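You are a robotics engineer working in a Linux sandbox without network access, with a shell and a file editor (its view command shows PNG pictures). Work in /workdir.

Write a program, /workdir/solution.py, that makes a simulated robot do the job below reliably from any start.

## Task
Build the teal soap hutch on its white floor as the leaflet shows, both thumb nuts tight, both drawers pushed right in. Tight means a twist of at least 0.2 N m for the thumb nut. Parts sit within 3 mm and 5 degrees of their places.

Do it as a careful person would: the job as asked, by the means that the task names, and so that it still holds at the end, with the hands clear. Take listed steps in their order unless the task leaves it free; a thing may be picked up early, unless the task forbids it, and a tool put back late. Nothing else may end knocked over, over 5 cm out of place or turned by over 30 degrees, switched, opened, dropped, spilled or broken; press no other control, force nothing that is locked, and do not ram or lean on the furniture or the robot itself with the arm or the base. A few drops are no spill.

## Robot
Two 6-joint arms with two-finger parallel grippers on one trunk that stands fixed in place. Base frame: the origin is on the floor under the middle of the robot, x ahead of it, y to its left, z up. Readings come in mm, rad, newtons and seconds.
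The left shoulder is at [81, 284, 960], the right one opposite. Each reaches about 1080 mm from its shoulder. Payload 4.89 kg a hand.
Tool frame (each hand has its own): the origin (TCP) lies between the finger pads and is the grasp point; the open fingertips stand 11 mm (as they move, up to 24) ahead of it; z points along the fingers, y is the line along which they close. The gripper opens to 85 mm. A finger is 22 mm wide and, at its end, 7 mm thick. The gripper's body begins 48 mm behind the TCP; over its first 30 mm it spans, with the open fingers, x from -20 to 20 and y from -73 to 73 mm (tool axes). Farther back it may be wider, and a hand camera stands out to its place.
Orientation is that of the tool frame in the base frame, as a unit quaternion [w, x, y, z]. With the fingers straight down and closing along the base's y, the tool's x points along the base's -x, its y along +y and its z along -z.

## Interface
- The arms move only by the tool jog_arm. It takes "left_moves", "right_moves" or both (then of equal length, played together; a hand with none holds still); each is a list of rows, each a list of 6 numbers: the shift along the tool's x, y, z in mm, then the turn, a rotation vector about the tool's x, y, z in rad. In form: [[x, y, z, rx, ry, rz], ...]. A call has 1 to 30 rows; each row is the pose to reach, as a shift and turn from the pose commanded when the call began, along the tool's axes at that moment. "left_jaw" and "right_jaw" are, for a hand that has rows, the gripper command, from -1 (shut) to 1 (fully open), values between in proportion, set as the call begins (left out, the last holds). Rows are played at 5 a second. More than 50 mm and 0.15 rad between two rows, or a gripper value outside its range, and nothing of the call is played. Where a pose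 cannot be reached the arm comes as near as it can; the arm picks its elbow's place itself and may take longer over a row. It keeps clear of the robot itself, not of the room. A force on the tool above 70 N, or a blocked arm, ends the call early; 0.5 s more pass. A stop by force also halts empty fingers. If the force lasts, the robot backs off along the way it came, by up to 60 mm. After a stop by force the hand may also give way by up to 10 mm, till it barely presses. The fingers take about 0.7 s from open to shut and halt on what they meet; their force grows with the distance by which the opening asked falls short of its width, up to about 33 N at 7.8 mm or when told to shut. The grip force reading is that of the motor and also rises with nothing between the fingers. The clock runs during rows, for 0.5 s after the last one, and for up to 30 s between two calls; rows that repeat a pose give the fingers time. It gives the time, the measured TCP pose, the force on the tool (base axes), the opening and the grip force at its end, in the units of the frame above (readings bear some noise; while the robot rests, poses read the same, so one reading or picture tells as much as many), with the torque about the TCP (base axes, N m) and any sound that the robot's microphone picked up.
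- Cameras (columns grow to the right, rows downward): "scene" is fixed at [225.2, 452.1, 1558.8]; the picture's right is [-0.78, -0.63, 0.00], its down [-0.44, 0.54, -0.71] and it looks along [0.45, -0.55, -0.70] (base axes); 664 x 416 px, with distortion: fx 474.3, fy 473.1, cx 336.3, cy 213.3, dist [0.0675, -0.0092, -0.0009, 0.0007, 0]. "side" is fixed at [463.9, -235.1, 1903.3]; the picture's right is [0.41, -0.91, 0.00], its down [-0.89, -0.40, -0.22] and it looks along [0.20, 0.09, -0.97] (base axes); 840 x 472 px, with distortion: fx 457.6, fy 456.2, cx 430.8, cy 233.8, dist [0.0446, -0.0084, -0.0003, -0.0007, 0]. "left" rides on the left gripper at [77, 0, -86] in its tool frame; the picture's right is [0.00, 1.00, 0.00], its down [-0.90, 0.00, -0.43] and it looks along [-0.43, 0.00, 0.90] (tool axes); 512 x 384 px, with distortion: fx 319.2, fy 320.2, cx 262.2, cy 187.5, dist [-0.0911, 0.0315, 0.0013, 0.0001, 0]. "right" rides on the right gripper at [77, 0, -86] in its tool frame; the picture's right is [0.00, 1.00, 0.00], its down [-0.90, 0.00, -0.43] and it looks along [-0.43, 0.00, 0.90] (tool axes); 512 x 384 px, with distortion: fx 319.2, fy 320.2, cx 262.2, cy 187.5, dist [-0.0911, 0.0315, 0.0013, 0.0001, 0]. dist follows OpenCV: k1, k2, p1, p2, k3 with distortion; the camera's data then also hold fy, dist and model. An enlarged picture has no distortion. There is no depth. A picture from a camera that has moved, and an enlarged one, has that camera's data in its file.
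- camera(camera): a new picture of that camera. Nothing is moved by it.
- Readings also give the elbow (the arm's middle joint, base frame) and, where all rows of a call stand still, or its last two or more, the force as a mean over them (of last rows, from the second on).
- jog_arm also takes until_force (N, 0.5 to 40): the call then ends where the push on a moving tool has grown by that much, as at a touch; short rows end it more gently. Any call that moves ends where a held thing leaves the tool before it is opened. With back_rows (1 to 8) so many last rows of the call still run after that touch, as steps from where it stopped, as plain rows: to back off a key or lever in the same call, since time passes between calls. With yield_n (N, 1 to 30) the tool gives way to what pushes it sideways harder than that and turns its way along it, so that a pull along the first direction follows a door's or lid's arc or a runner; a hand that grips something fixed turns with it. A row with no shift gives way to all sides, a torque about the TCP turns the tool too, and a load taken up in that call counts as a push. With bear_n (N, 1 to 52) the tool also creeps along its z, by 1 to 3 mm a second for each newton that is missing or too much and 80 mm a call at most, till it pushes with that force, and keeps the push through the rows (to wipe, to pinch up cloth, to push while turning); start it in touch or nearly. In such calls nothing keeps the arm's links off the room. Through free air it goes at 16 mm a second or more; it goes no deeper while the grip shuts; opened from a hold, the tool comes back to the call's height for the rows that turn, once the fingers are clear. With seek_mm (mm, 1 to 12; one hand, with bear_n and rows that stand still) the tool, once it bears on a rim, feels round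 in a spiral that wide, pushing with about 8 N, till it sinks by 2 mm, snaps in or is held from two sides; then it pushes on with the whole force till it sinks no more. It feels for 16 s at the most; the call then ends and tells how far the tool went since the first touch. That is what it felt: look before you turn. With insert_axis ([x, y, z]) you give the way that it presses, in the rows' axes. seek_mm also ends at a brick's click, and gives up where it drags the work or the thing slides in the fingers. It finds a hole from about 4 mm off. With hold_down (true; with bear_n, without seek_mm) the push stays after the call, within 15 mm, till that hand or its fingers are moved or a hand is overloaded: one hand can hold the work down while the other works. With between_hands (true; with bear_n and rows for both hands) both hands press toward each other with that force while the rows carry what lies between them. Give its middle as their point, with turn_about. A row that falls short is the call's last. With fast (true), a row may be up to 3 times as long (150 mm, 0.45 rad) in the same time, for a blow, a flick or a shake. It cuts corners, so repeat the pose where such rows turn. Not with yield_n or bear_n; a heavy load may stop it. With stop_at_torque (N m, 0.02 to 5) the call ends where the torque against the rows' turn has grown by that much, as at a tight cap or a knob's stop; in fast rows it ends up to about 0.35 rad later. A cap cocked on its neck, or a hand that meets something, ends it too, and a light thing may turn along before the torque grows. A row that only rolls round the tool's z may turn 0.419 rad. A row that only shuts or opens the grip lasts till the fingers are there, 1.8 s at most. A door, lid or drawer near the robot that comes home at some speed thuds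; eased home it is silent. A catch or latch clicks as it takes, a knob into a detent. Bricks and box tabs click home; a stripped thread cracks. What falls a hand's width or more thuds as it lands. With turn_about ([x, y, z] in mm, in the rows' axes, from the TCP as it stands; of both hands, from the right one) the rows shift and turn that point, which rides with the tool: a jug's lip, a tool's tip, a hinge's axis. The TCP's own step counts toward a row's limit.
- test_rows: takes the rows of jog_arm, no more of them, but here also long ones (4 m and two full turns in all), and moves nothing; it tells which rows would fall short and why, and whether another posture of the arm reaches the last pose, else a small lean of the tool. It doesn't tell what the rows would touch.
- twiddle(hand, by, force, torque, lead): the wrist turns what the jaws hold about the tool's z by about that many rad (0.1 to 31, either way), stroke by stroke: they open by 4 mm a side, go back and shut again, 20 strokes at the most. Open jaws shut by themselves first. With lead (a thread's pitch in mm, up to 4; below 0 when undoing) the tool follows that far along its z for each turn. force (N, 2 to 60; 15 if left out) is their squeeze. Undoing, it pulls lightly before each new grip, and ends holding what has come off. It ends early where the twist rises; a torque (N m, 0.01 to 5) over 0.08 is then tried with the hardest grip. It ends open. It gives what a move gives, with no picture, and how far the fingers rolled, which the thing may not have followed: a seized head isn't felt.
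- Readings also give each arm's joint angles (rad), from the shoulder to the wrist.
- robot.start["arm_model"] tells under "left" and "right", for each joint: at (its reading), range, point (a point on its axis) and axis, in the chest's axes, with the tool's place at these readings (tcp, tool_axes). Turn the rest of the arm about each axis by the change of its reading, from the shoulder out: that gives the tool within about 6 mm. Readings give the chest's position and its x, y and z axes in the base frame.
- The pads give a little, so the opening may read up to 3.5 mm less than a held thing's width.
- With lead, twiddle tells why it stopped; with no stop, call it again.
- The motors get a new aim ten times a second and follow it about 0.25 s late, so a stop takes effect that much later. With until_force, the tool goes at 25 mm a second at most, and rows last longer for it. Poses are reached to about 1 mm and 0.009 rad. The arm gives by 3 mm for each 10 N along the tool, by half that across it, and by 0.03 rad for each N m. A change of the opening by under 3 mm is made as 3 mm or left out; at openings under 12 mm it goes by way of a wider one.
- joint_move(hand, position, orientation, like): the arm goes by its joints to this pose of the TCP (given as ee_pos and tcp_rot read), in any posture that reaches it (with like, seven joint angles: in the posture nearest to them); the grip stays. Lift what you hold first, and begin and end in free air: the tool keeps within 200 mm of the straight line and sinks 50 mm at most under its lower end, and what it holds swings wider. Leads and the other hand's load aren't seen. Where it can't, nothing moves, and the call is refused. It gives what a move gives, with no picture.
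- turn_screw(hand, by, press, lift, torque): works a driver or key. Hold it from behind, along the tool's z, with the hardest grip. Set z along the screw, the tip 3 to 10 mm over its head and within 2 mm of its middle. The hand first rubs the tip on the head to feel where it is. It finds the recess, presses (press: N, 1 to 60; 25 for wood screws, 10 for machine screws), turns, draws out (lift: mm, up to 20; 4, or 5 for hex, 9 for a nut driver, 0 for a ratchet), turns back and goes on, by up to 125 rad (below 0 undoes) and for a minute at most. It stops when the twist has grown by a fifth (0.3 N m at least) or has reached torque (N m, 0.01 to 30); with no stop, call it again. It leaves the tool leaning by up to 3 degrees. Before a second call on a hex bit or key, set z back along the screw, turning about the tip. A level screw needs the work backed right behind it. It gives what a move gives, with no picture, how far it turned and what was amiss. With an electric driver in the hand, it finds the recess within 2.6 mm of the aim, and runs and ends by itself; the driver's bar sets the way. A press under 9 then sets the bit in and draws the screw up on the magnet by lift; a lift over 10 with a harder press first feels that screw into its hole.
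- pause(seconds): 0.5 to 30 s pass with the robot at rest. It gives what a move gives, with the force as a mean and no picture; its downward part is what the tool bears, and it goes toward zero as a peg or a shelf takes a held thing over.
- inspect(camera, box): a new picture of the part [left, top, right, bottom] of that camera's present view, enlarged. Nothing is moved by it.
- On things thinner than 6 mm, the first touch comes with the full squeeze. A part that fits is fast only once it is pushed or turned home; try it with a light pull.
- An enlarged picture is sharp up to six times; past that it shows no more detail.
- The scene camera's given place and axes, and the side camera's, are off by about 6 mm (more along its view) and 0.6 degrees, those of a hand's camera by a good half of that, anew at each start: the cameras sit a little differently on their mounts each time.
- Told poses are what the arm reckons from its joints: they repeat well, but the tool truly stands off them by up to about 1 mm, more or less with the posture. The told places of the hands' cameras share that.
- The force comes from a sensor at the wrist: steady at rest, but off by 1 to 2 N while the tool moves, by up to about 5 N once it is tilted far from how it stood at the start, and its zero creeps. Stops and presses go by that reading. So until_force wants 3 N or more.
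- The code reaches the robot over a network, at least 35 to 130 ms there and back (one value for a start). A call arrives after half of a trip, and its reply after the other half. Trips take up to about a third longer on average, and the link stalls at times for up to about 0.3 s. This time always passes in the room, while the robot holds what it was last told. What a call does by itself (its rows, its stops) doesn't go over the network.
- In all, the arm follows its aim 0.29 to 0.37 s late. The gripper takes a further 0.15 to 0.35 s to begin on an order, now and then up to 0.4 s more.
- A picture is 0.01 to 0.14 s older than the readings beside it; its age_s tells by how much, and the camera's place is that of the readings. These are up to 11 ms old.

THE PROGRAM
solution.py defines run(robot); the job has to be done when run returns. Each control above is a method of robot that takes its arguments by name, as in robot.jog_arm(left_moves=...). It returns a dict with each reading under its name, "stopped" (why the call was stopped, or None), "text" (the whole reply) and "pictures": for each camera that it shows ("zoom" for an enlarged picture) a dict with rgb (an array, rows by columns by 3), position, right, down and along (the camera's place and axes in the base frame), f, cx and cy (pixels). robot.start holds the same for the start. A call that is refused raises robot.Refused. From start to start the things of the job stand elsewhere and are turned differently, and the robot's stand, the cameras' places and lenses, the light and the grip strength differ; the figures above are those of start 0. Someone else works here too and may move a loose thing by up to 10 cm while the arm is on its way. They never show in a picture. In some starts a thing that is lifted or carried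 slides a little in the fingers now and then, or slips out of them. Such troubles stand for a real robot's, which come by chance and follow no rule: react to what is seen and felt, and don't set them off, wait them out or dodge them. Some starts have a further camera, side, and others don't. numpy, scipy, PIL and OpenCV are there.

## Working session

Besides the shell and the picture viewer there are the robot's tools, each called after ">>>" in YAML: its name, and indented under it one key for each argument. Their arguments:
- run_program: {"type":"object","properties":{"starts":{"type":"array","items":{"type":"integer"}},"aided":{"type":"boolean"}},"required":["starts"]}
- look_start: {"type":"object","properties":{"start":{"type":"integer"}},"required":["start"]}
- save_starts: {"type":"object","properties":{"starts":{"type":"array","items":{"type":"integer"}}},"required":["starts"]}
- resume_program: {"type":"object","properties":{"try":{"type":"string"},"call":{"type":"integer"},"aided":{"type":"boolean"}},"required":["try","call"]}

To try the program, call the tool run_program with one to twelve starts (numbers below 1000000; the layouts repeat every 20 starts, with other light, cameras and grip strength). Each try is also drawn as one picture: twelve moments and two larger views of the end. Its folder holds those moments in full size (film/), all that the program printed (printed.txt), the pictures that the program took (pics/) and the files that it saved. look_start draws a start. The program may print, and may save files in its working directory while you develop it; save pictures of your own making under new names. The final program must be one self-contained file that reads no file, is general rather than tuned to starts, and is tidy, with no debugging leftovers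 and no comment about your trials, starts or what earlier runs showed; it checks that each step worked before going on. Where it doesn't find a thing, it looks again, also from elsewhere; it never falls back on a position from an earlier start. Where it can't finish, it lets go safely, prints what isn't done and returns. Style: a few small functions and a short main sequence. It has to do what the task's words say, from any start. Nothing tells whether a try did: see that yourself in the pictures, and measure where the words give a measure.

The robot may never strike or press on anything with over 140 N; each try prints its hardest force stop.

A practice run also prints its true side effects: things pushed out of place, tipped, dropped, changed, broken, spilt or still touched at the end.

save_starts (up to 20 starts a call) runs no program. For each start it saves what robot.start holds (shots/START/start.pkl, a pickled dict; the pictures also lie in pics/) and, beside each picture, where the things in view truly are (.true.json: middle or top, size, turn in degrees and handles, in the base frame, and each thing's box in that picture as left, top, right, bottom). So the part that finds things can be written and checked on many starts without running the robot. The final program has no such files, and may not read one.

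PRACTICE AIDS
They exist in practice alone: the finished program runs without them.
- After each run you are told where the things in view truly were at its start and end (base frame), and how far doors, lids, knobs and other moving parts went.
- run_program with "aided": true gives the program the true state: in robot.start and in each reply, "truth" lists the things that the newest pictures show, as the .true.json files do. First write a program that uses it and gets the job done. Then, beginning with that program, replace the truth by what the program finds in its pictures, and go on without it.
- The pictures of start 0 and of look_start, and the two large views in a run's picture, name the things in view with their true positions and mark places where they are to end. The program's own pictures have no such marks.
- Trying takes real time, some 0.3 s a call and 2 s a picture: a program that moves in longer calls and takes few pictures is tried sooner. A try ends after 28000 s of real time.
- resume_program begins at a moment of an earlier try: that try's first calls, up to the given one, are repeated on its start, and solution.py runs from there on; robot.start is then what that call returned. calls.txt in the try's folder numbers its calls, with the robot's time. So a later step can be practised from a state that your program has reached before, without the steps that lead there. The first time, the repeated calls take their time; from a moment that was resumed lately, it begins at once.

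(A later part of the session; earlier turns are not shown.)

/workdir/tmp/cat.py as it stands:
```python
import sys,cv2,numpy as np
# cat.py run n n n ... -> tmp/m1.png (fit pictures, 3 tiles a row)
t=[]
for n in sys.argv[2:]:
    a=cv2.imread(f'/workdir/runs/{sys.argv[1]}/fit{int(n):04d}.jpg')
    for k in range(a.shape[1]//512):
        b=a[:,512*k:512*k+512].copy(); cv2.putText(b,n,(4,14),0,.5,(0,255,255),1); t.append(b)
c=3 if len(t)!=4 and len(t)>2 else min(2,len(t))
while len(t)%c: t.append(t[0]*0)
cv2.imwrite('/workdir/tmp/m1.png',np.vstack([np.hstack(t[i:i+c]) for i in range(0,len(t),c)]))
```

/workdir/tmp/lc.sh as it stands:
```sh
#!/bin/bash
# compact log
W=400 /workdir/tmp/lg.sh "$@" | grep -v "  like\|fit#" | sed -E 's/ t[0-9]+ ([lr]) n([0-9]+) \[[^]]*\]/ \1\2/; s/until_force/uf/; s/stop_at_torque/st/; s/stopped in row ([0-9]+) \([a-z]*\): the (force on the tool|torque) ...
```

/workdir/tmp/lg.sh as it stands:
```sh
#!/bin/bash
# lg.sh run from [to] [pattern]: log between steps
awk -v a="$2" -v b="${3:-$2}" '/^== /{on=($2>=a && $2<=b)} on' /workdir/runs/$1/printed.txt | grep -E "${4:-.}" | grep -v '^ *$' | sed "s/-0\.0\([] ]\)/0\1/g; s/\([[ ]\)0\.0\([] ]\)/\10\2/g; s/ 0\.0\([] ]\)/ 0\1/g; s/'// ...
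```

View /workdir/tmp/m1.png

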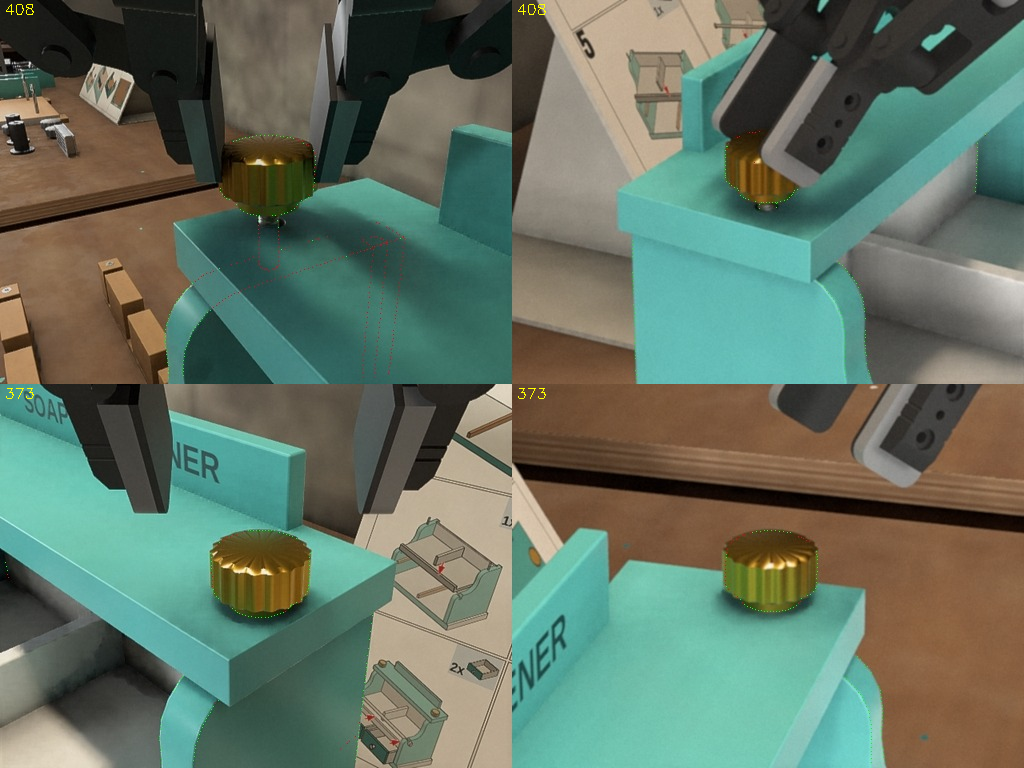

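```bash
cd /workdir; W=190 tmp/lc.sh 023_start43 4 6 | cut -c1-190 | sed -E 's/ T\[[^]]*\]//' 
```

```text
== 4 right cheek from call 131
plan right cheek: right cost 2.4 pt [-32 0 68] tilt 40 lean 0 0.2s
#132 l30  -> [429.4 470.6 1187.3] F[0.1 0.6 0.7] o22.4
#133 l2  -> [429.8 470.4 1159.8] F[0.5 -0.1 0.5] o22.4
#134 r13 {jaw: -0.32} -> [744.6 199.4 892.2] F[-1.4 -0.8 -0.3] o29.1
#136 r1  -> [758.7 200.0 874.9] F[-0.7 0.4 1.3] o29.1
#137 r10 {uf: 8} -> [790.4 200.4 838.7] F[-1.0 0.5 0.9] o29.1
#138 r3 {jaw: -1.0} -> [790.3 200.5 838.7] F[-1.5 0.6 1.1] o14.8
#139 r5  -> [790.5 200.2 883.3] F[-1.1 0.7 -1.7] o14.8
#140 LOST the right cheek slipped out of the fingers at [804.7 143.6 935.3]  []
the right cheek slipped out of the fingers
#141 r9 {uf: 5} -> [776.1 143.7 970.1] F[-1.1 0.4 0] o0.0
#142 l9 {jaw: 1.0} -> [612.6 329.4 1159.7] F[0 0.3 1.0] o85.0
#143 r17 {jaw: 1.0} -> [613.1 -260.2 1160.6] F[-0.5 0 1.8] o84.8
#146 r10 {jaw: 1.0} -> [613.2 -559.7 1160.8] F[-1.2 0.5 1.0] o84.8
#147 l11 {jaw: 1.0} -> [612.3 30.3 1159.9] F[0.3 0.3 0.7] o85.0
cands right cheek: 0.81@[825 199 745]1 0.25@[1013 -553 745]-84 0.24@[875 200 745]1
truth [([825.0, 203.0, 840.0], -89.0, 0)] mine [824.7 203.5 840.0]
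plan right cheek: right cost 2.4 pt [-32 0 68] tilt 40 lean 0 0.2s
#150 l19  -> [429.8 469.8 1159.9] F[0.5 -0.3 0.6] o85.0
#151 r30 {jaw: -0.32} -> [767.6 134.2 957.6] F[-1.2 -0.4 0.6] o29.1
#152 r5 {jaw: -0.32} -> [741.5 198.6 892.0] F[-0.7 -0.1 0.5] o29.1
#154 r1  -> [753.9 198.7 875.7] F[-0.6 -0.3 1.0] o29.1
#155 r10 {uf: 8} -> [784.7 198.9 838.7] F[-1.1 0.7 0.6] o29.1
#156 r3 {jaw: -1.0} -> [784.7 199.1 838.7] F[-1.1 1.4 1.0] o14.8
#157 LOST the right cheek slipped out of the fingers at [784.6 198.9 882.9]  []
the right cheek slipped out of the fingers
#158 r10 {uf: 5} -> [755.5 198.0 916.8] F[-1.3 0 0.6] o0.0
#159 r30  -> [462.6 -464.7 1143.0] F[-0.6 -0.5 0.8] o0.0
#160 r3  -> [428.9 -469.1 1160.6] F[-0.4 -0.4 0.8] o0.0
#161 l9 {jaw: 1.0} -> [612.9 329.2 1160.6] F[0 0 0.9] o85.0
#162 r11 {jaw: 1.0} -> [612.2 -259.9 1160.2] F[-0.6 -0.2 0.7] o85.0
#165 r10 {jaw: 1.0} -> [612.6 -559.8 1160.0] F[-0.6 0.2 -0.1] o85.0
#166 l11 {jaw: 1.0} -> [612.0 29.0 1160.1] F[0.5 0.5 0.6] o85.0
cands right cheek: 0.79@[821 200 745]0 0.24@[1014 -552 745]-84 0.19@[997 -586 745]-100
truth [([821.0, 203.0, 840.0], -90.0, 0)] mine [820.7 203.6 840.0]
plan right cheek: right cost 2.4 pt [-32 0 68] tilt 40 lean 0 0.2s
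#169 l19  -> [429.9 470.1 1159.9] F[-0.1 -0.3 0.4] o85.0
#170 r30 {jaw: -0.32} -> [763.0 135.6 958.3] F[-0.6 0 1.1] o28.8
#171 r5 {jaw: -0.32} -> [737.0 199.9 892.3] F[-1.2 -0.5 0.7] o28.8
#173 r1  -> [749.6 199.1 875.3] F[-1.0 -0.4 0.2] o28.8
#174 r10 {uf: 8} -> [780.7 199.2 839.3] F[-1.7 0.4 1.2] o28.8
#175 r3 {jaw: -1.0} -> [780.7 199.1 839.3] F[-1.4 0.3 0.9] o14.8
#176 r5  -> [780.6 199.1 883.4] F[-1.3 0.4 -2.0] o14.8
#177 r19  -> [795.3 -215.8 908.3] F[-0.7 -0.2 -0.8] o14.8
#178 l17 {jaw: 1.0} -> [841.4 172.1 1096.7] F[0.4 -1.0 0.3] o85.0
meas#180 right cheek held err [-1.7 0.2 -1.2] rel [-0.6 0.4 -1.5] tilt 0 yaw -90.0 [-16.3 -0.4 55.9 0.1 0.5 0.2]
#181 r5  -> [810.1 -213.8 879.9] F[-0.3 0.1 -1.5] o14.8
#184 l11 {jaw: 1.0} -> [658.0 -20.6 1031.6] F[0.9 -1.0 1.1] o85.0
meas#185 right cheek held err [-1.8 -0.7 -1.7] rel [-0.7 -0.4 -2.0] tilt 0 yaw -90.0 [-0.4 0.8 27.4 0.1 0 0.1]
#186 r1 {uf: 7} -> [810.0 -213.8 880.7] F[-0.6 0.3 -1.6] o14.8
#187 r10 {uf: 7} -> [810.5 -214.7 868.6] F[-1.6 0.2 -1.0] o14.8
#188 r11 {uf: 7} -> [810.8 -214.1 852.1] F[-1.5 0.4 -0.5] o14.8
#189 r12 {uf: 4} -> [810.8 -214.2 851.9] F[-0.3 0.9 1.8] o14.8 STOP4
#190 r3 {jaw: -0.32} -> [810.8 -214.2 851.9] F[-1.0 0.5 1.2] o29.6
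#191 r9 {uf: 5} -> [784.2 -213.7 882.8] F[-0.8 0.1 0.8] o29.6
meas#193 right cheek free err [-1.3 0.1 -0.5] rel [-0.2 0.4 -0.8] tilt 0 yaw -90.0 [0 0.5 -0.5 0.1 0 0.1]
== 5 left cheek from call 193
plan left cheek: left cost 0.9 pt [14 0 126] tilt 20 lean 0 0.1s
#194 l11 {jaw: -0.32} -> [816.4 270.5 961.9] F[0.2 -0.8 1.1] o29.1
#196 l1  -> [824.7 270.6 941.8] F[0.2 -0.4 0.8] o29.1
#197 l10 {uf: 8} -> [842.1 270.5 896.8] F[0.3 -0.2 1.5] o29.1
#198 l3 {jaw: -1.0} -> [842.0 270.5 896.7] F[0.3 -0.2 1.5] o14.8
#199 l5  -> [842.1 270.5 941.8] F[0.4 -0.1 -0.9] o14.8
#200 l12  -> [846.5 54.9 966.3] F[-0.1 -0.1 -0.4] o14.8
#201 r27 {jaw: 1.0} -> [841.4 -217.3 1048.4] F[-0.5 -1.1 1.2] o85.0
meas#203 left cheek held err [-0.5 -0.4 -0.4] rel [0.5 -0.1 -0.7] tilt 0 yaw -90.0 [-13.8 -1.0 34.6 0.1 0.2 0]
#204 l2  -> [859.5 56.3 960.1] F[0.3 -0.1 -0.7] o14.8
#207 r10 {jaw: 1.0} -> [658.7 -138.3 1034.6] F[-1.1 -0.6 0.5] o85.0
meas#208 left cheek held err [-1.2 -0.1 -0.7] rel [-0.2 0.2 -1.0] tilt 0 yaw -90.0 [-0.5 0.4 28.3 0.1 0.2 0]
#209 l1 {uf: 7} -> [859.3 56.5 959.6] F[0.3 -0.3 -1.1] o14.8
#210 l10 {uf: 7} -> [859.6 56.7 947.1] F[0.4 -0.4 -0.9] o14.8
#211 l11 {uf: 7} -> [859.5 56.3 931.2] F[0.3 0.1 0.2] o14.8
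#212 l12 {uf: 4} -> [859.4 56.3 931.2] F[0.1 0 2.0] o14.8 stopped in row 4 (left: the force on the tool changed by as much as w
#213 l3 {jaw: -0.32} -> [859.4 56.3 931.2] F[0 -0.2 1.2] o29.6
#214 l9 {uf: 5} -> [845.9 56.4 968.5] F[0.4 -0.4 0.7] o29.6
meas#216 left cheek free err [-1.1 -0.1 -0.3] rel [-0.1 0.2 -0.4] tilt 0 yaw -90.0 [-0.2 0.1 -0.3 0 0.1 0]
== 6 back panel from call 216
plan back panel: left cost 9.4 pt [0 -20 126] tilt 40 lean 18 5.9s
#217 l14 {jaw: -0.53} -> [763.2 334.7 949.7] F[0.7 -0.8 2.5] o20.4
#219 l1  -> [779.0 335.4 933.9] F[0.6 -1.0 1.9] o20.4
#220 l10 {uf: 8} -> [809.8 335.5 896.6] F[0.7 -0.9 1.7] o20.4
#221 l3 {jaw: -1.0} -> [809.8 335.6 896.5] F[0.6 -0.9 1.7] o6.0
#222 l5  -> [810.0 335.6 941.5] F[0.7 -0.4 -0.1] o6.0
#223 l24  -> [861.6 -49.9 1107.9] F[0.2 -1.3 -0.5] o6.0
#224 r7 {jaw: 1.0} -> [532.5 -179.6 1159.1] F[-0.7 0.3 -0.4] o85.0
meas#226 back panel held err [-1.5 -1.0 -0.1] rel [-0.4 -0.8 -0.1] tilt 18 yaw -90.0 [-15.6 -2.6 206.9 28.6 -3.3 -177.6]
#227 l5  -> [878.8 -49.8 1080.0] F[0.2 -1.2 -0.7] o6.0
#230 r13 {jaw: 1.0} -> [851.4 -298.8 1146.0] F[-1.2 -0.7 0.5] o85.0
meas#231 back panel held err [-1.8 -0.9 0.2] rel [-0.7 -0.6 0.3] tilt 18 yaw -90.0 [0.9 -2.5 179.2 28.5 -3.3 -177.7]
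#232 l2 {uf: 7} -> [879.9 -49.5 1079.0] F[0.5 -1.6 -0.7] o6.0
#233 l9 {uf: 7} -> [879.3 -49.6 1069.7] F[0 -1.4 2.2] o6.0
#234 l3 {uf: 7} -> [879.3 -47.1 1067.9] F[0.2 -1.5 1.2] o6.0
#235 l7 {uf: 7} -> [879.5 -50.5 1065.9] F[0.3 -0.8 0.1] o6.0
#236 l4 {uf: 7} -> [877.0 -52.9 1064.0] F[1.4 -1.5 -0.5] o6.0
#237 l3 {jaw: -0.11} -> [877.0 -52.9 1064.0] F[0.5 -1.3 0.9] o38.0
#238 l6 {uf: 5} -> [893.0 -52.5 1068.0] F[0.4 -0.8 0.1] o38.0
meas#240 back panel free err [-25.8 0.2 160.0] rel [-23.7 -39.5 125.0] tilt 2 yaw -89.0 [6.3 1.5 164.0 28.8 -0.3 -176.8]
feet [-2.7 -1.3]
#241 l6 {uf: 5} -> [877.2 -52.9 1064.4] F[0.4 -1.2 0.4] o38.0
#242 l3 {jaw: -1.0} -> [877.2 -53.0 1064.5] F[0.3 -0.8 0.6] o0.0
the back panel is stuck in its grooves
#243 l10 {uf: 5} -> [865.8 -23.6 1096.4] F[0.1 -1.1 0.5] o0.0
#244 l21 {jaw: 1.0} -> [612.6 330.6 1159.9] F[0.5 -0.1 1.1] o84.8
#245 r14 {jaw: 1.0} -> [612.6 -259.4 1160.2] F[-0.7 -0.3 0.9] o85.0
#248 r10 {jaw: 1.0} -> [612.6 -559.9 1159.7] F[-0.6 -0.1 0.4] o85.0
#249 l11 {jaw: 1.0} -> [612.4 30.1 1159.0] F[-0.1 0.3 1.2] o84.8
cands back panel: 0.46@[1011 -355 745]-2 0.45@[1006 -500 745]-2 0.44@[1012 -354 745]178
truth [([929.0, -79.0, 839.0], -89.0, 2)] mine [1011.5 -355.1 826.3]
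plan back panel: None 0.5s
no hand gets at the back panel
#252 l9 {uf: 5} -> [602.6 30.4 1203.4] F[-0.2 0 0.6] o84.8
#253 l11 {jaw: 1.0} -> [613.1 329.9 1159.0] F[-0.2 -0.5 0.9] o84.8
#254 r10 {jaw: 1.0} -> [613.2 -259.2 1160.3] F[-0.3 0 1.3] o85.0
#257 r10 {jaw: 1.0} -> [612.7 -560.0 1159.7] F[-1.3 0.4 1.4] o85.0
#258 l11 {jaw: 1.0} -> [612.7 30.2 1159.9] F[0.3 0.1 0.7] o84.8
cands back panel: 0.54@[1007 -462 745]-2 0.45@[1012 -354 745]178 0.45@[1005 -500 745]178
truth [([929.0, -79.0, 839.0], -89.0, 2)] mine [1007.5 -462.2 826.2]
plan back panel: None 0.3s
no hand gets at the back panel
#261 l9 {uf: 5} -> [603.0 30.6 1204.0] F[0 0.1 0.5] o84.8
#262 l11 {jaw: 1.0} -> [613.0 330.6 1159.7] F[-0.1 -0.4 0.3] o84.8
#263 r10 {jaw: 1.0} -> [612.7 -260.4 1159.8] F[-0.2 -0.7 0.4] o85.0
#266 r10 {jaw: 1.0} -> [613.5 -559.5 1159.7] F[-0.6 0.7 1.0] o85.0
#267 l11 {jaw: 1.0} -> [612.8 30.2 1159.5] F[0.1 0.2 0.8] o84.8
cands back panel: 0.47@[1008 -425 745]-2 0.46@[1005 -500 745]178 0.45@[1005 -500 745]-2
truth [([929.0, -79.0, 839.0], -89.0, 2)] mine [1008.1 -424.5 826.3]
plan back panel: None 0.3s
no hand gets at the back panel
#270 l10 {uf: 5} -> [603.5 30.1 1204.1] F[0 -0.3 0.6] o84.8
#271 l11 {jaw: 1.0} -> [613.6 330.0 1160.1] F[-0.3 -0.2 0.7] o84.8
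#272 r10 {jaw: 1.0} -> [612.9 -260.2 1160.1] F[-0.6 -0.4 0.8] o85.0
#275 r10 {jaw: 1.0} -> [613.6 -559.4 1159.9] F[-0.4 0 0.7] o85.0
#276 l11 {jaw: 1.0} -> [612.7 29.5 1159.7] F[-0.5 0 0.8] o84.8
cands back panel: 0.47@[1005 -500 745]-2 0.46@[1005 -500 745]178 0.45@[1008 -424 745]-2
truth [([929.0, -79.0, 839.0], -89.0, 2)] mine [1005.0 -500.0 826.3]
0#26:0.0 1#49:0.0 2#85:0.0 3#108:0.0 4#131:0.0 5#193:0.0 FAILED #278   File "solution.py", line 1321, in build_in
raise Trouble(f"the {part.name} is not in its place")
<run_path>.Trouble: the back panel is not in its place
| jam dowel#68, LOST#140, rec right c#140, LOST#157, rec right c#157, rec back pa#242, rec back pa#251, rec back pa#260, rec back pa#269 real 1580s
```

```bash
cd /workdir; python tmp/cat.py 023_start43 231 240; W=200 tmp/lg.sh 023_start43 6 6 "fit#2[234]|like" | head -24; tail -30 runs/023_start43/calls.txt | head -0; sed -n '230,243p' runs/023_start43/calls.txt
```

```text
     like 0.95
  fit#226 cams [1.46 0.10] [0.51 0.06]
  fit#226 back panel 0.57 moved[1.3 0.4 0.7 0.2 0.1 0] cams [0.07 0.00] [0.08 0.01]
     like 0.55
  fit#226 back panel 0.57 moved[0.4 0.5 3.6 0.2 0.1 -0.1] cams [0.13 0.01] [0.08 0.01]
     like 0.55
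  fit#226 back panel 0.30 moved[1.1 1.5 1.2 0.3 -0.6 -0.6] cams [0.99 0.02] [0.67 0.03]
     like 0.30
  fit#231 cams [1.49 0.09] [0.54 0.07] [1.35 0.09]
  fit#231 back panel 0.97 moved[1.0 0.1 -0.1 0 -0.1 -0.1] cams [3.62 0.10] [0.20 0.01] [0.27 0.02]
     like 0.89
  fit#240 cams [2.02 0.09] [1.86 0.10]
  fit#240 back panel 0.47 moved[-7.6 -1.5 -0.8 0 0.5 0.9] cams [1.07 0.04] [1.24 0.08]
     like 0.35
230 543.8 s jog_arm
231 543.8 s inspect
232 546.2 s jog_arm
233 548.7 s jog_arm
234 550.1 s jog_arm
235 552.2 s jog_arm
236 553.8 s jog_arm
237 555.5 s jog_arm
238 557.5 s jog_arm
239 557.5 s inspect
240 557.6 s inspect
241 560.2 s jog_arm
242 562.1 s jog_arm
243 564.9 s jog_arm
```

View /workdir/tmp/m1.png

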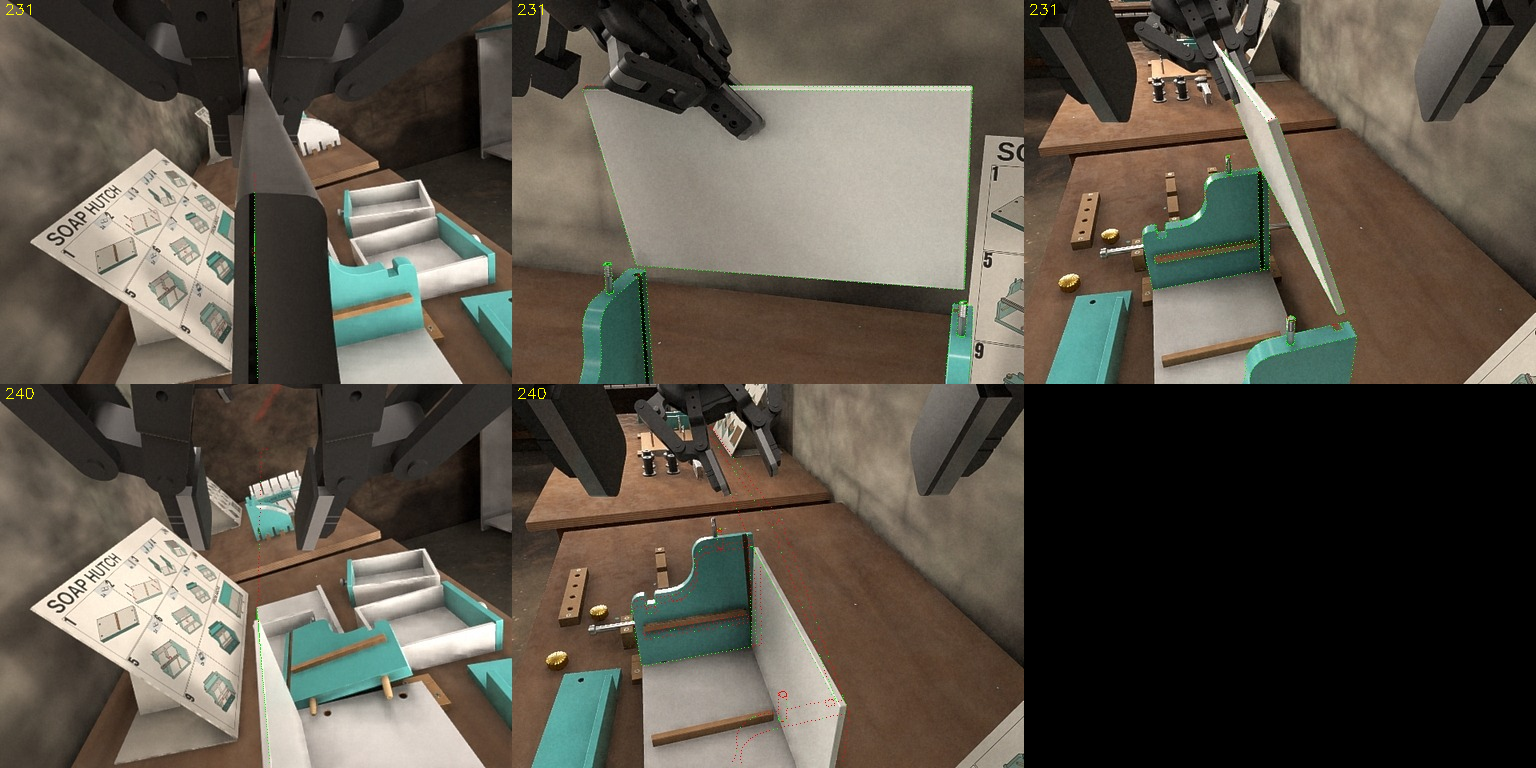

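```bash
cd /workdir; for r in runs/023_* runs/022_*; do r=$(basename $r); echo "== $r"; W=190 tmp/lc.sh $r 6 6 | grep -E "plan|meas|uf: 7|jaw: -0.11|uf: 5|feet" | sed -E 's/ T\[[^]]*\]//; s/\{uf: .\} -> //; s/ o[0-9.]+$//; s/back panel //; s/err \[[^]]*\] //' | head -14 | tr '\n' '|' | cut -c1-900; echo; done
```

```text
== 023_start43
plan back panel: left cost 9.4 pt [0 -20 126] tilt 40 lean 18 5.9s|meas#226 held rel [-0.4 -0.8 -0.1] tilt 18 yaw -90.0 [-15.6 -2.6 206.9 28.6 -3.3 -177.6]|meas#231 held rel [-0.7 -0.6 0.3] tilt 18 yaw -90.0 [0.9 -2.5 179.2 28.5 -3.3 -177.7]|#232 l2 [879.9 -49.5 1079.0] F[0.5 -1.6 -0.7]|#233 l9 [879.3 -49.6 1069.7] F[0 -1.4 2.2]|#234 l3 [879.3 -47.1 1067.9] F[0.2 -1.5 1.2]|#235 l7 [879.5 -50.5 1065.9] F[0.3 -0.8 0.1]|#236 l4 [877.0 -52.9 1064.0] F[1.4 -1.5 -0.5]|#237 l3 {jaw: -0.11} -> [877.0 -52.9 1064.0] F[0.5 -1.3 0.9]|#238 l6 [893.0 -52.5 1068.0] F[0.4 -0.8 0.1]|meas#240 free rel [-23.7 -39.5 125.0] tilt 2 yaw -89.0 [6.3 1.5 164.0 28.8 -0.3 -176.8]|feet [-2.7 -1.3]|#241 l6 [877.2 -52.9 1064.4] F[0.4 -1.2 0.4]|#243 l10 [865.8 -23.6 1096.4] F[0.1 -1.1 0.5]|

== 023_start44
plan back panel: left cost 11.1 pt [0 -20 126] tilt 40 lean 24 5.1s|meas#185 held rel [-0.8 0.8 0.2] tilt 24 yaw -90.0 [-12.7 -0.9 206.1 37.8 -2.1 -175.4]|meas#190 held rel [0.2 0.8 -0.8] tilt 24 yaw -90.0 [2.0 -1.4 178.1 37.5 -2.6 -175.6]|#191 l2 [864.4 -100.1 1075.0] F[-0.6 1.5 0]|#192 l9 [863.9 -100.4 1064.6] F[-1.1 2.1 0.8]|#193 l3 [863.9 -97.5 1063.9] F[-1.3 1.4 1.1]|#194 l7 [864.2 -101.1 1061.5] F[-1.6 1.4 1.3]|#195 l4 [861.5 -103.3 1060.6] F[0.2 2.5 0.6]|#196 l3 {jaw: -0.11} -> [861.7 -103.7 1059.5] F[-0.9 1.2 1.5]|#197 l6 [877.2 -103.5 1065.7] F[-1.8 1.9 1.7]|meas#199 free rel [-0.4 0.8 0.4] tilt 25 yaw -90.0 [1.2 -0.1 162.5 -38.4 -0.1 175.9]|feet [-3.6 -3.8]|#200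 l27 [921.0 -103.4 1076.6] F[-1.2 2.5 1.8] o38.0  heard: thud|meas#202 free rel [0.6 0.2 0.1] tilt 0 yaw -90.0 [0.3 0.1 -0.1 -0.1 0 -0.1]|

== 023_start45

== 023_start47
plan back panel: right cost 6.1 pt [0 0 126] tilt 30 lean 12 14.6s|meas#182 held rel [0.1 1.1 -0.7] tilt 12 yaw 91.0 [-11.4 9.8 204.0 19.1 3.3 -178.1]|meas#187 held rel [-0.5 0.7 0.3] tilt 12 yaw 90.0 [1.7 -1.5 177.8 18.9 -3.0 -178.9]|#188 r1 [893.3 -281.5 1086.5] F[-0.5 1.4 1.0]|#189 r9 [893.4 -282.2 1076.6] F[-1.7 1.6 3.2]|#190 r3 [893.9 -279.6 1075.7] F[-1.1 1.8 3.7]|#191 r7 [893.7 -283.3 1073.2] F[-0.5 1.5 0.8]|#192 r4 [891.4 -284.9 1071.8] F[0.3 1.9 1.6]|#193 r3 {jaw: -0.11} -> [890.5 -284.8 1070.7] F[-1.6 2.3 2.3]|#194 r6 [907.5 -285.5 1073.7] F[-0.7 1.6 2.1]|meas#196 free rel [0.4 0.3 0.1] tilt 12 yaw 90.0 [0.6 0.2 160.7 -18.9 0.2 179.0]|feet [-5.2 -4.7]|#197 r27 [926.4 -285.6 1078.0] F[-1.2 2.3 2.6]|meas#199 free rel [-0.9 -0.1 0.1] tilt 0 yaw 90.0 [-0.7 0 -0.1 0 0 -0.2]|

== 023_start48
plan back panel: left cost 9.3 pt [0 -20 126] tilt 40 lean 18 8.7s|meas#179 held rel [1.7 1.1 -0.3] tilt 18 yaw -90.0 [-13.5 0.5 206.5 28.1 -3.1 -177.6]|meas#184 held rel [0 0.8 0.3] tilt 18 yaw -90.0 [1.2 -1.9 179.2 28.5 -3.2 -177.1]|#185 l2 [879.2 -48.7 1078.4] F[-0.6 -0.7 -4.1]|#186 l9 [879.4 -49.4 1068.4] F[-0.4 -1.1 -4.2]|#187 l3 [879.5 -45.8 1067.2] F[-1.0 -1.8 -4.4]|#188 l7 [879.4 -50.4 1065.3] F[0 -1.3 -4.4]|#189 l4 [876.8 -52.2 1064.4] F[1.4 -0.8 -3.6]|#190 l3 {jaw: -0.11} -> [877.0 -52.4 1063.4] F[0.3 -0.6 -3.5]|#191 l6 [892.8 -52.5 1067.7] F[-0.8 -0.6 -3.0]|meas#193 free rel [-0.2 -1.8 0.3] tilt 18 yaw -90.0 [0.6 -1.1 162.2 28.8 0.1 -177.6]|feet [-3.7 -3.8]|#194 l27 [923.4 -51.8 1076.2] F[0.2 -0.2 -2.9]|meas#196 free rel [-0.7 -0.5 0.8] tilt 0 yaw -90.0 [0.1 0.5 0.5 -0.1 -0.1 0]|

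== 023_start52
plan back panel: right cost 14.6 pt [0 60 126] tilt 50 lean 18 3.7s|meas#205 held rel [0.9 0 0.3] tilt 18 yaw 90.0 [-14.5 1.8 206.1 28.4 -3.1 -177.5]|meas#210 held rel [0.5 0.5 0] tilt 18 yaw 90.0 [2.0 -1.7 177.8 28.4 -3.1 -177.5]|#211 r1 [927.6 -251.6 1082.2] F[0 0.6 1.0]|#212 r9 [927.5 -252.2 1072.6] F[-0.5 1.0 1.5]|#213 r3 [927.4 -249.2 1070.9] F[0 -0.1 1.0]|#214 r7 [927.6 -253.4 1065.7] F[0 0.8 1.6]|#215 r4 [925.3 -254.6 1063.8] F[1.9 0.8 1.0]|#216 r3 {jaw: -0.11} -> [924.7 -255.7 1064.0] F[0.6 0.8 1.6]|#217 r6 [941.0 -255.0 1068.6] F[-0.5 0.8 1.5]|meas#219 free rel [0.3 -1.2 -0.3] tilt 18 yaw 90.0 [1.1 -1.3 161.4 -28.1 0.2 177.8]|feet [-4.8 -4.3]|#220 r27 [972.1 -255.6 1076.5] F[0 0.6 1.2] o38.0  heard: thud|meas#222 free rel [-0.8 -1.1 0.3] tilt 0 yaw 90.0 [-0.1 0 0.1 0 0 -0.1]|

== 023_start56
plan back panel: left cost 13.2 pt [0 -20 126] tilt 40 lean 27 3.4s|meas#179 held rel [0.8 0.5 -0.8] tilt 27 yaw -90.0 [-14.2 -1.8 206.8 41.8 -2.8 -174.7]|meas#184 held rel [0 -0.3 -0.2] tilt 27 yaw -90.0 [1.3 -2.0 179.5 42.2 -3.3 -174.6]|#185 l1 [905.6 -50.4 1071.1] F[-1.2 -0.1 2.0]|#186 l9 [906.3 -50.3 1060.8] F[-1.4 0.4 2.7]|#187 l3 [906.2 -47.9 1060.1] F[-1.9 -0.5 4.3]|#188 l7 [906.5 -51.0 1057.4] F[-1.9 0 2.0]|#189 l4 [903.4 -53.0 1056.4] F[0.3 0.2 3.2]|#190 l3 {jaw: -0.11} -> [903.5 -53.0 1056.4] F[-1.5 -0.4 3.3]|#191 l6 [918.8 -53.6 1062.6] F[-1.4 0.1 3.0]|meas#193 free rel [0.6 -0.5 -0.2] tilt 28 yaw -90.0 [1.4 -0.2 162.8 43.0 0.1 -174.8]|feet [-3.4 -3.7]|#194 l27 [967.4 -53.4 1077.2] F[-1.6 -0.3 4.1]|meas#196 free rel [-0.1 0.8 0.1] tilt 0 yaw -90.0 [0 0 -0.2 0 0.1 -0.1]|

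== 023_start58
plan back panel: left cost 17.8 pt [0 60 126] tilt 40 lean 27 2.4s|meas#178 held rel [0.2 0 0.3] tilt 27 yaw -88.0 [-12.4 5.3 201.8 2.1 -26.9 1.2]|meas#183 held rel [0.5 0.4 0.4] tilt 27 yaw -90.0 [1.2 -0.9 179.1 -1.9 -27.1 0.5]|#184 l1 [905.8 -58.1 1070.2] F[2.1 1.1 0.6]|#185 l9 [906.0 -58.5 1060.0] F[2.1 1.2 0.9]|#186 l3 [905.8 -55.2 1058.8] F[2.4 0.6 1.0]|#187 l7 [905.6 -58.8 1057.7] F[1.7 0.7 0.4]|#188 l4 [903.5 -60.7 1056.6] F[3.2 0.9 2.5]|#189 l3 {jaw: -0.11} -> [903.1 -60.9 1056.7] F[1.6 -0.1 2.1]|#190 l6 [918.6 -60.7 1062.9] F[1.0 0.6 1.9]|meas#192 free rel [-0.1 1.6 0.7] tilt 28 yaw -90.0 [1.0 1.6 163.8 0 -27.8 -0.1]|feet [-2.6 -2.6]|#193 l27 [969.2 -61.4 1076.2] F[1.1 0.1 2.7]|meas#195 free rel [2.3 10.9 0.2] tilt 2 yaw -90.0 [4.2 0 0.5 0 0.2 0.2]|

== 022_start20
plan back panel: left cost 10.7 pt [0 -20 126] tilt 40 lean 21 4.5s|meas#180 held rel [1.0 1.4 -0.9] tilt 21 yaw -90.0 [-11.7 3.2 200.3 32.8 0.3 -176.9]|meas#185 held rel [1.6 1.2 -1.0] tilt 21 yaw -90.0 [2.1 0 173.2 32.9 0.3 -176.8]|#186 l1 [871.3 -104.9 1075.3] F[-1.1 -0.9 -2.3]|#187 l8 [871.3 -104.5 1065.8] F[-0.2 -0.9 -2.2]|#188 l4 [869.0 -104.0 1065.0] F[0.3 -1.5 -0.8]|#189 l3 {jaw: -0.11} -> [868.1 -104.8 1063.8] F[-1.0 -1.1 -0.7]|#190 l27 [922.8 -104.5 1077.8] F[-0.5 -1.2 -1.2] o38.0  heard: thud|meas#192 free rel [-0.2 1.1 -0.9] tilt 0 yaw -90.0 [0.4 0 -1.1 -0.1 0.1 -0.2]|#193 l9 [904.8 -78.8 1102.2] F[-1.0 -1.3 -1.1]|meas#195 free rel [-0.2 1.1 -1.7] tilt 0 yaw -90.0 [0.1 0 -2.0 0 0.3 0]|

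== 022_start21
plan back panel: left cost 10.6 pt [0 -20 126] tilt 40 lean 21 4.6s|meas#194 held rel [7.0 0.1 -1.3] tilt 21 yaw -90.0 [-9.9 0 200.7 32.5 -0.1 -177.0]|meas#199 held rel [0.2 0.3 -0.5] tilt 21 yaw -90.0 [-5.2 0.4 174.8 33.1 0.1 -176.9]|meas#204 held rel [0.4 1.0 0] tilt 21 yaw -90.0 [2.0 0.9 173.3 -33.1 0.1 176.9]|#205 l2 [871.4 -103.0 1073.6] F[-0.7 0.8 -0.2]|#206 l8 [871.7 -103.4 1064.2] F[-0.4 0.5 0.2]|#207 l4 [869.4 -103.4 1062.6] F[1.0 0.8 0.6]|#208 l3 {jaw: -0.11} -> [868.4 -103.1 1061.9] F[-0.4 0.6 1.5]|#209 l27 [924.5 -103.3 1075.3] F[-0.5 0.8 1.3]|meas#211 free rel [-0.8 -2.5 0.4] tilt 0 yaw -90.0 [-0.1 0 0.2 0 0 0.1]|#212 l8 [905.8 -77.4 1099.6] F[-0.3 0.5 1.2]|meas#214 free rel [-1.2 -2.6 0.7] tilt 0 yaw -90.0 [-0.5 0 0.4 0 0 0.2]|

== 022_start27
plan back panel: right cost 5.4 pt [0 0 126] tilt 40 lean 9 9.6s|meas#192 held rel [-0.2 0 0.6] tilt 9 yaw 90.0 [-12.8 1.6 201.4 14.1 0.5 -179.0]|meas#197 held rel [-0.1 -0.1 0.5] tilt 9 yaw 90.0 [2.3 0.4 172.3 -14.1 -0.6 179.3]|#198 r1 [902.3 -287.8 1081.3] F[0.2 -2.9 -1.2]|#199 r8 [902.3 -287.5 1073.6] F[0.2 -2.3 3.8]|#200 r4 [899.8 -288.5 1073.2] F[2.1 -1.9 4.0]|#201 r3 {jaw: -0.11} -> [899.7 -288.6 1073.2] F[0.4 -2.4 0.2]|#202 r27 [928.0 -287.9 1076.1] F[0.5 -3.1 -0.1]|meas#204 free rel [0.2 -1.4 1.1] tilt 2 yaw 90.0 [2.2 -1.4 165.8 0 -1.6 -0.1]|#205 r27 [899.5 -288.1 1069.5] F[0.6 -2.7 -0.2]|meas#212 held rel [-0.6 0.2 -0.7] tilt 9 yaw 90.0 [-12.9 -0.5 202.1 -14.4 -0.9 179.3]|meas#217 held rel [0.8 0.5 1.0] tilt 9 yaw 90.0 [1.9 0.7 172.7 -13.8 -0.7 179.4]|#218 r2 [902.5 -286.5 1079.3] F[0.7 -3.4 -1.5]|#219 r8 [902.0 -286.9 1069.9] F[-0.5 -2.6 -1.2]|

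== 022_start29

== 022_start32
plan back panel: right cost 14.6 pt [0 60 126] tilt 50 lean 15 2.8s|meas#205 held rel [-0.1 0.5 0.5] tilt 15 yaw 90.0 [-13.1 1.5 202.0 23.2 0 -178.3]|meas#210 held rel [0.4 0.7 0.7] tilt 15 yaw 90.0 [2.5 -0.1 173.2 -23.3 -0.2 178.2]|#211 r1 [937.3 -252.3 1075.7] F[-0.9 -3.4 0.1]|#212 r8 [936.9 -252.1 1067.4] F[-0.8 -2.8 2.7]|#213 r4 [934.3 -252.1 1066.4] F[-0.9 -2.7 4.6]|#214 r3 {jaw: -0.11} -> [934.3 -252.0 1066.4] F[-1.2 -3.3 0.7]|#215 r27 [975.7 -252.2 1074.1] F[-1.2 -3.1 0.5]|meas#217 free rel [-87.7 1.0 51.6] tilt 94 yaw 125.0 [1.7 0 1.4 0 0.2 0.1]|#218 r9 [961.8 -282.8 1095.8] F[-1.0 -3.5 0.8]|meas#220 free rel [-72.5 38.4 12.0] tilt 94 yaw 125.0 [16.9 1.1 0.2 -0.6 0.6 -0.5]|#221 r9 [947.1 -317.1 1120.6] F[-0.8 -3.1 0.4]|

== 022_start36
plan back panel: left cost 13.1 pt [0 -20 126] tilt 40 lean 27 2.7s|meas#180 held rel [0 1.6 -0.5] tilt 27 yaw -90.0 [-11.1 4.2 201.0 -41.7 -0.7 174.8]|meas#185 held rel [0.2 1.6 -0.1] tilt 27 yaw -90.0 [1.4 -0.3 173.5 -42.1 -0.1 174.8]|#186 l1 [905.3 -56.7 1067.1] F[0.9 0.2 -0.1]|#187 l8 [906.4 -56.7 1058.3] F[1.3 0.2 0.7]|#188 l4 [903.3 -56.6 1056.8] F[3.0 -0.1 1.3]|#189 l3 {jaw: -0.11} -> [903.0 -56.3 1055.6] F[0.9 0 1.4]|#190 l27 [969.4 -56.3 1074.4] F[0.8 -0.1 2.0]|meas#192 free rel [-0.8 2.0 0.7] tilt 0 yaw -90.0 [0.2 0 0.4 0 -0.2 0.2]|#193 l8 [949.2 -30.6 1097.0] F[1.5 -0.5 2.1]|meas#195 free rel [-1.3 1.8 1.1] tilt 0 yaw -90.0 [-0.6 -0.1 0.9 0.1 0 0.4]|

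== 022_start38

== 022_start42
```

```bash
cd /workdir; W=190 tmp/lc.sh 023_start48 9 9 | sed -E 's/ T\[[^]]*\]//' | head -30; W=190 tmp/lc.sh 023_start47 8 8 | sed -E 's/ T\[[^]]*\]//' | head -40;  W=190 tmp/lc.sh 023_start45 -1 0 | sed -E 's/ T\[[^]]*\]//' | head -20; W=190 tmp/lc.sh 023_start43 1 1 | sed -E 's/ T\[[^]]*\]//' | head -34
```

```text
== 9 roof from call 250
plan roof: right cost 6.7 pt [0 -30 4] tilt 30 lean 0 3.2s
#251 r30 {jaw: 1.0} -> [686.5 -137.0 821.6] F[-0.5 -0.5 -0.5] o85.0
#253 r1  -> [684.8 -125.6 801.7] F[0.5 -1.3 0.1] o85.0
#254 r10 {uf: 8} -> [685.2 -101.4 760.5] F[0.1 -1.2 0.1] o85.0
#255 r3 {jaw: -1.0} -> [685.1 -101.8 760.8] F[0.4 -1.8 0.3] o75.9
#256 r4  -> [684.7 -101.6 790.7] F[0.3 -1.3 -2.6] o75.2
the left arm finds no free way
the left arm finds no free way
the left arm finds no free way
the left arm finds no free way
0#26:0.0 1#49:0.0 2#74:0.0 3#98:0.0 4#121:0.0 5#146:0.0 6#169:0.0 7#199:0.0 8#226:0.0 FAILED #256   File "solution.py", line 1321, in build_in
raise Trouble(f"the {part.name} is not in its place")
<run_path>.Trouble: the roof is not in its place
|  real 976s
== 8 rod from call 228
plan rod: right cost 2.0 pt [0 -30 -9] tilt 10 lean 0 0.9s
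#229 r19 {jaw: -0.45} -> [801.5 -63.2 853.4] F[0 -0.1 0.7] o23.2
#231 r1  -> [805.7 -64.0 832.1] F[0.6 0.9 0.9] o23.2
#232 r10 {uf: 8} -> [809.9 -64.2 808.0] F[0.3 1.2 1.3] o23.2 out of reach right hand out of reach, : row 6 (row 6: the arm would meet the other arm; short by 5.0 mm and 0
#233 r3 {jaw: -1.0} -> [809.9 -64.2 807.9] F[0.4 1.3 1.2] o0.0
#234 r3 {jaw: -0.45} -> [809.9 -64.2 807.9] F[0.5 1.4 1.4] o24.0
the fingers missed the rod
#235 r10 {uf: 5} -> [802.0 -63.5 852.1] F[0.2 1.2 1.2] o24.0
#236 l15 {jaw: 1.0} -> [613.0 329.8 1160.4] F[-1.4 -0.5 -0.8] o85.0
#237 r19 {jaw: 1.0} -> [611.7 -261.2 1158.7] F[0.1 1.2 0.7] o84.8
#240 r10 {jaw: 1.0} -> [612.5 -560.8 1158.2] F[0.1 1.1 1.1] o84.8
#241 l11 {jaw: 1.0} -> [613.0 30.1 1159.5] F[-0.9 0.3 -1.1] o85.0
cands rod: 0.61@[842 -64 769]90 0.35@[943 -64 769]90 0.34@[864 -64 769]90
truth [([845.0, -65.0, 769.0], 0.0, 0)] mine [842.3 -63.7 769.0]
plan rod: right cost 2.0 pt [0 -30 -9] tilt 10 lean 0 2.4s
#244 l19  -> [429.4 469.8 1159.3] F[-0.5 -0.9 -0.8] o85.0
#245 r27 {jaw: -0.45} -> [798.7 -63.4 854.0] F[-0.1 0.2 1.4] o23.2
#247 r1  -> [804.5 -64.5 832.1] F[-0.4 1.3 1.4] o23.2
#248 r10 {uf: 8} -> [813.0 -64.2 784.4] F[0.4 0.2 0.8] o23.2
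#249 r3 {jaw: -1.0} -> [812.8 -64.4 784.4] F[0.6 -1.9 0.6] o9.6
#250 r3  -> [812.2 -64.4 814.5] F[-0.3 0.8 -0.2] o9.6
#251 r28  -> [775.6 -309.4 914.9] F[-0.2 0.3 0.3] o9.6
#252 l25 {jaw: 1.0} -> [498.6 -113.9 1166.7] F[-1.5 -1.5 -1.7] o85.0
meas#254 rod held err [0.8 3.3 0.1] rel [0.4 2.1 0] tilt 0 yaw 90.0 [-13.6 5.0 49.5 -0.3 -0.2 -0.3]
#255 r4  -> [789.4 -315.2 887.2] F[-0.3 0.2 -0.1] o9.6
#258 l7 {jaw: 1.0} -> [601.3 -90.3 1026.9] F[-1.2 -0.9 -1.9] o85.0
meas#259 rod held err [1.4 1.8 0.7] rel [0.9 0.7 0.6] tilt 0 yaw 90.0 [-0.1 -1.4 22.1 0.1 0 0.4]
#260 r1 {uf: 7} -> [789.9 -314.0 886.6] F[-0.4 0.2 0.4] o9.6
#261 r10 {uf: 7} -> [789.6 -314.0 876.1] F[0.1 0.2 0.1] o9.6
#262 r12 {uf: 4} -> [789.5 -314.0 865.5] F[-0.3 0.8 1.3] o9.6 STOP12
#263 r3 {jaw: -0.45} -> [789.5 -314.0 865.5] F[-0.4 0.6 1.1] o23.6
#264 r9 {uf: 5} -> [789.3 -321.1 904.6] F[0 -0.4 1.0] o23.6
meas#266 rod free err [0.2 0.6 0.3] rel [-0.3 -0.6 0.2] tilt 0 yaw 90.0 [-0.3 -1.6 0.7 0.2 0 -0.1]
== -1 room
#27 r26 {jaw: -0.46} -> [729.2 -260.9 852.7] F[-0.4 0.2 0.4] o23.5
FAILED #28   File "solution.py", line 1107, in take
raise Trouble(f"the {part.name} is not where it was")
<run_path>.Trouble: the roof is not where it was
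|  real 245s
== 1 dowel from call 49
plan dowel: right cost 2.4 pt [0 0 17] tilt 10 lean 0 1.8s
#50 l16  -> [430.3 469.7 1159.3] F[-0.2 0.3 0.4] o85.0
#51 r20 {jaw: -0.48} -> [648.9 244.1 858.0] F[-0.3 -0.4 0.5] o22.4
#53 r1  -> [646.4 248.1 835.8] F[-0.2 -1.1 0.2] o22.4
#54 r10 {uf: 8} -> [648.3 256.6 788.8] F[-0.6 -0.2 0.6] o22.4
#55 r3 {jaw: -1.0} -> [648.8 256.4 788.6] F[1.3 -1.2 0.6] o7.6
#56 r3  -> [648.6 256.5 818.3] F[0.4 -0.6 -0.1] o7.6
#57 r30  -> [778.0 -214.8 945.4] F[-0.1 0.1 0.6] o7.6
#58 r5  -> [778.3 -214.5 835.7] F[-1.0 0.5 1.6] o7.6
#59 l20 {jaw: 1.0} -> [453.5 -23.8 1002.0] F[0.5 -0.8 1.3] o85.0
meas#61 dowel held err [-1.4 -0.4 -0.9] rel [-0.3 -0.1 -0.6] tilt 0 yaw 105.0 [-17.1 -1.1 46.7 0.1 0.2 -90.1]
#62 r30  -> [781.3 -215.5 828.6] F[-0.4 -0.1 1.3] o7.6
#63 r30  -> [784.9 -218.9 823.3] F[-0.1 -0.6 0.4] o7.6 out of reach right hand out of reach, : row 25 (row 25: joint 6 at its end (1 is at the shoulder); short by 3.0 mm 
#66 l19 {jaw: 1.0} -> [788.2 320.7 1063.2] F[0.6 -0.8 -0.1] o85.0
meas#67 dowel held err [-1.3 -0.1 -0.3] rel [-0.1 0.2 0] tilt 1 yaw 25.0 [-11.9 -3.5 34.2 0.1 2.1 -170.0]
#68 r30 {uf: 7} -> [785.3 -222.1 823.1] F[-0.4 -0.9 1.2] o7.6 out of reach right hand out of reach, : row 8 (row 8: joint 6 at its end (1 is at the shoulder); short by 3.
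#69 r30  -> [785.6 -225.1 822.9] F[0.4 -0.8 0.6] o7.6 out of reach right hand out of reach, : row 3 (row 3: joint 6 at its end (1 is at the shoulder); short by 3.0 mm and 
meas#71 dowel held err [-1.5 0 -0.5] rel [-0.4 0.3 -0.2] tilt 2 yaw 24.0 [-11.2 -9.0 34.1 -0.1 3.7 -171.0]
#72 r30  -> [789.5 -217.9 814.5] F[-0.5 -1.3 0.9] o7.6
#73 r24  -> [792.5 -211.9 808.1] F[-1.4 -0.4 1.5] o7.6
#76 l14 {jaw: 1.0} -> [521.6 56.7 988.0] F[0.8 -0.6 1.1] o85.0
meas#77 dowel held err [-1.9 -0.1 -0.3] rel [-0.8 0.2 0] tilt 0 yaw 105.0 [-2.5 1.3 19.2 0.4 -0.1 -90.1]
#78 r2 {uf: 7} -> [794.7 -212.7 808.0] F[-0.8 0 1.4] o7.6
#79 r10 {uf: 7} -> [794.9 -212.9 796.0] F[0.1 -0.8 1.4] o7.6
#80 r6 {uf: 7} -> [795.2 -213.0 789.4] F[-1.2 -0.4 1.0] o7.6
#81 r12 {uf: 4} -> [795.2 -212.9 788.6] F[-1.2 -0.8 1.9] o7.6 STOP4
#82 r3 {jaw: -0.48} -> [795.2 -212.8 788.6] F[-1.4 -0.4 1.3] o21.6
#83 r9 {uf: 5} -> [795.0 -206.3 828.2] F[-0.9 -0.1 0.7] o21.6
meas#85 dowel free err [-1.2 0 0.6] rel [-0.1 0.3 0.9] tilt 0 yaw 105.0 [0 0.3 0.1 0 0 0]
```

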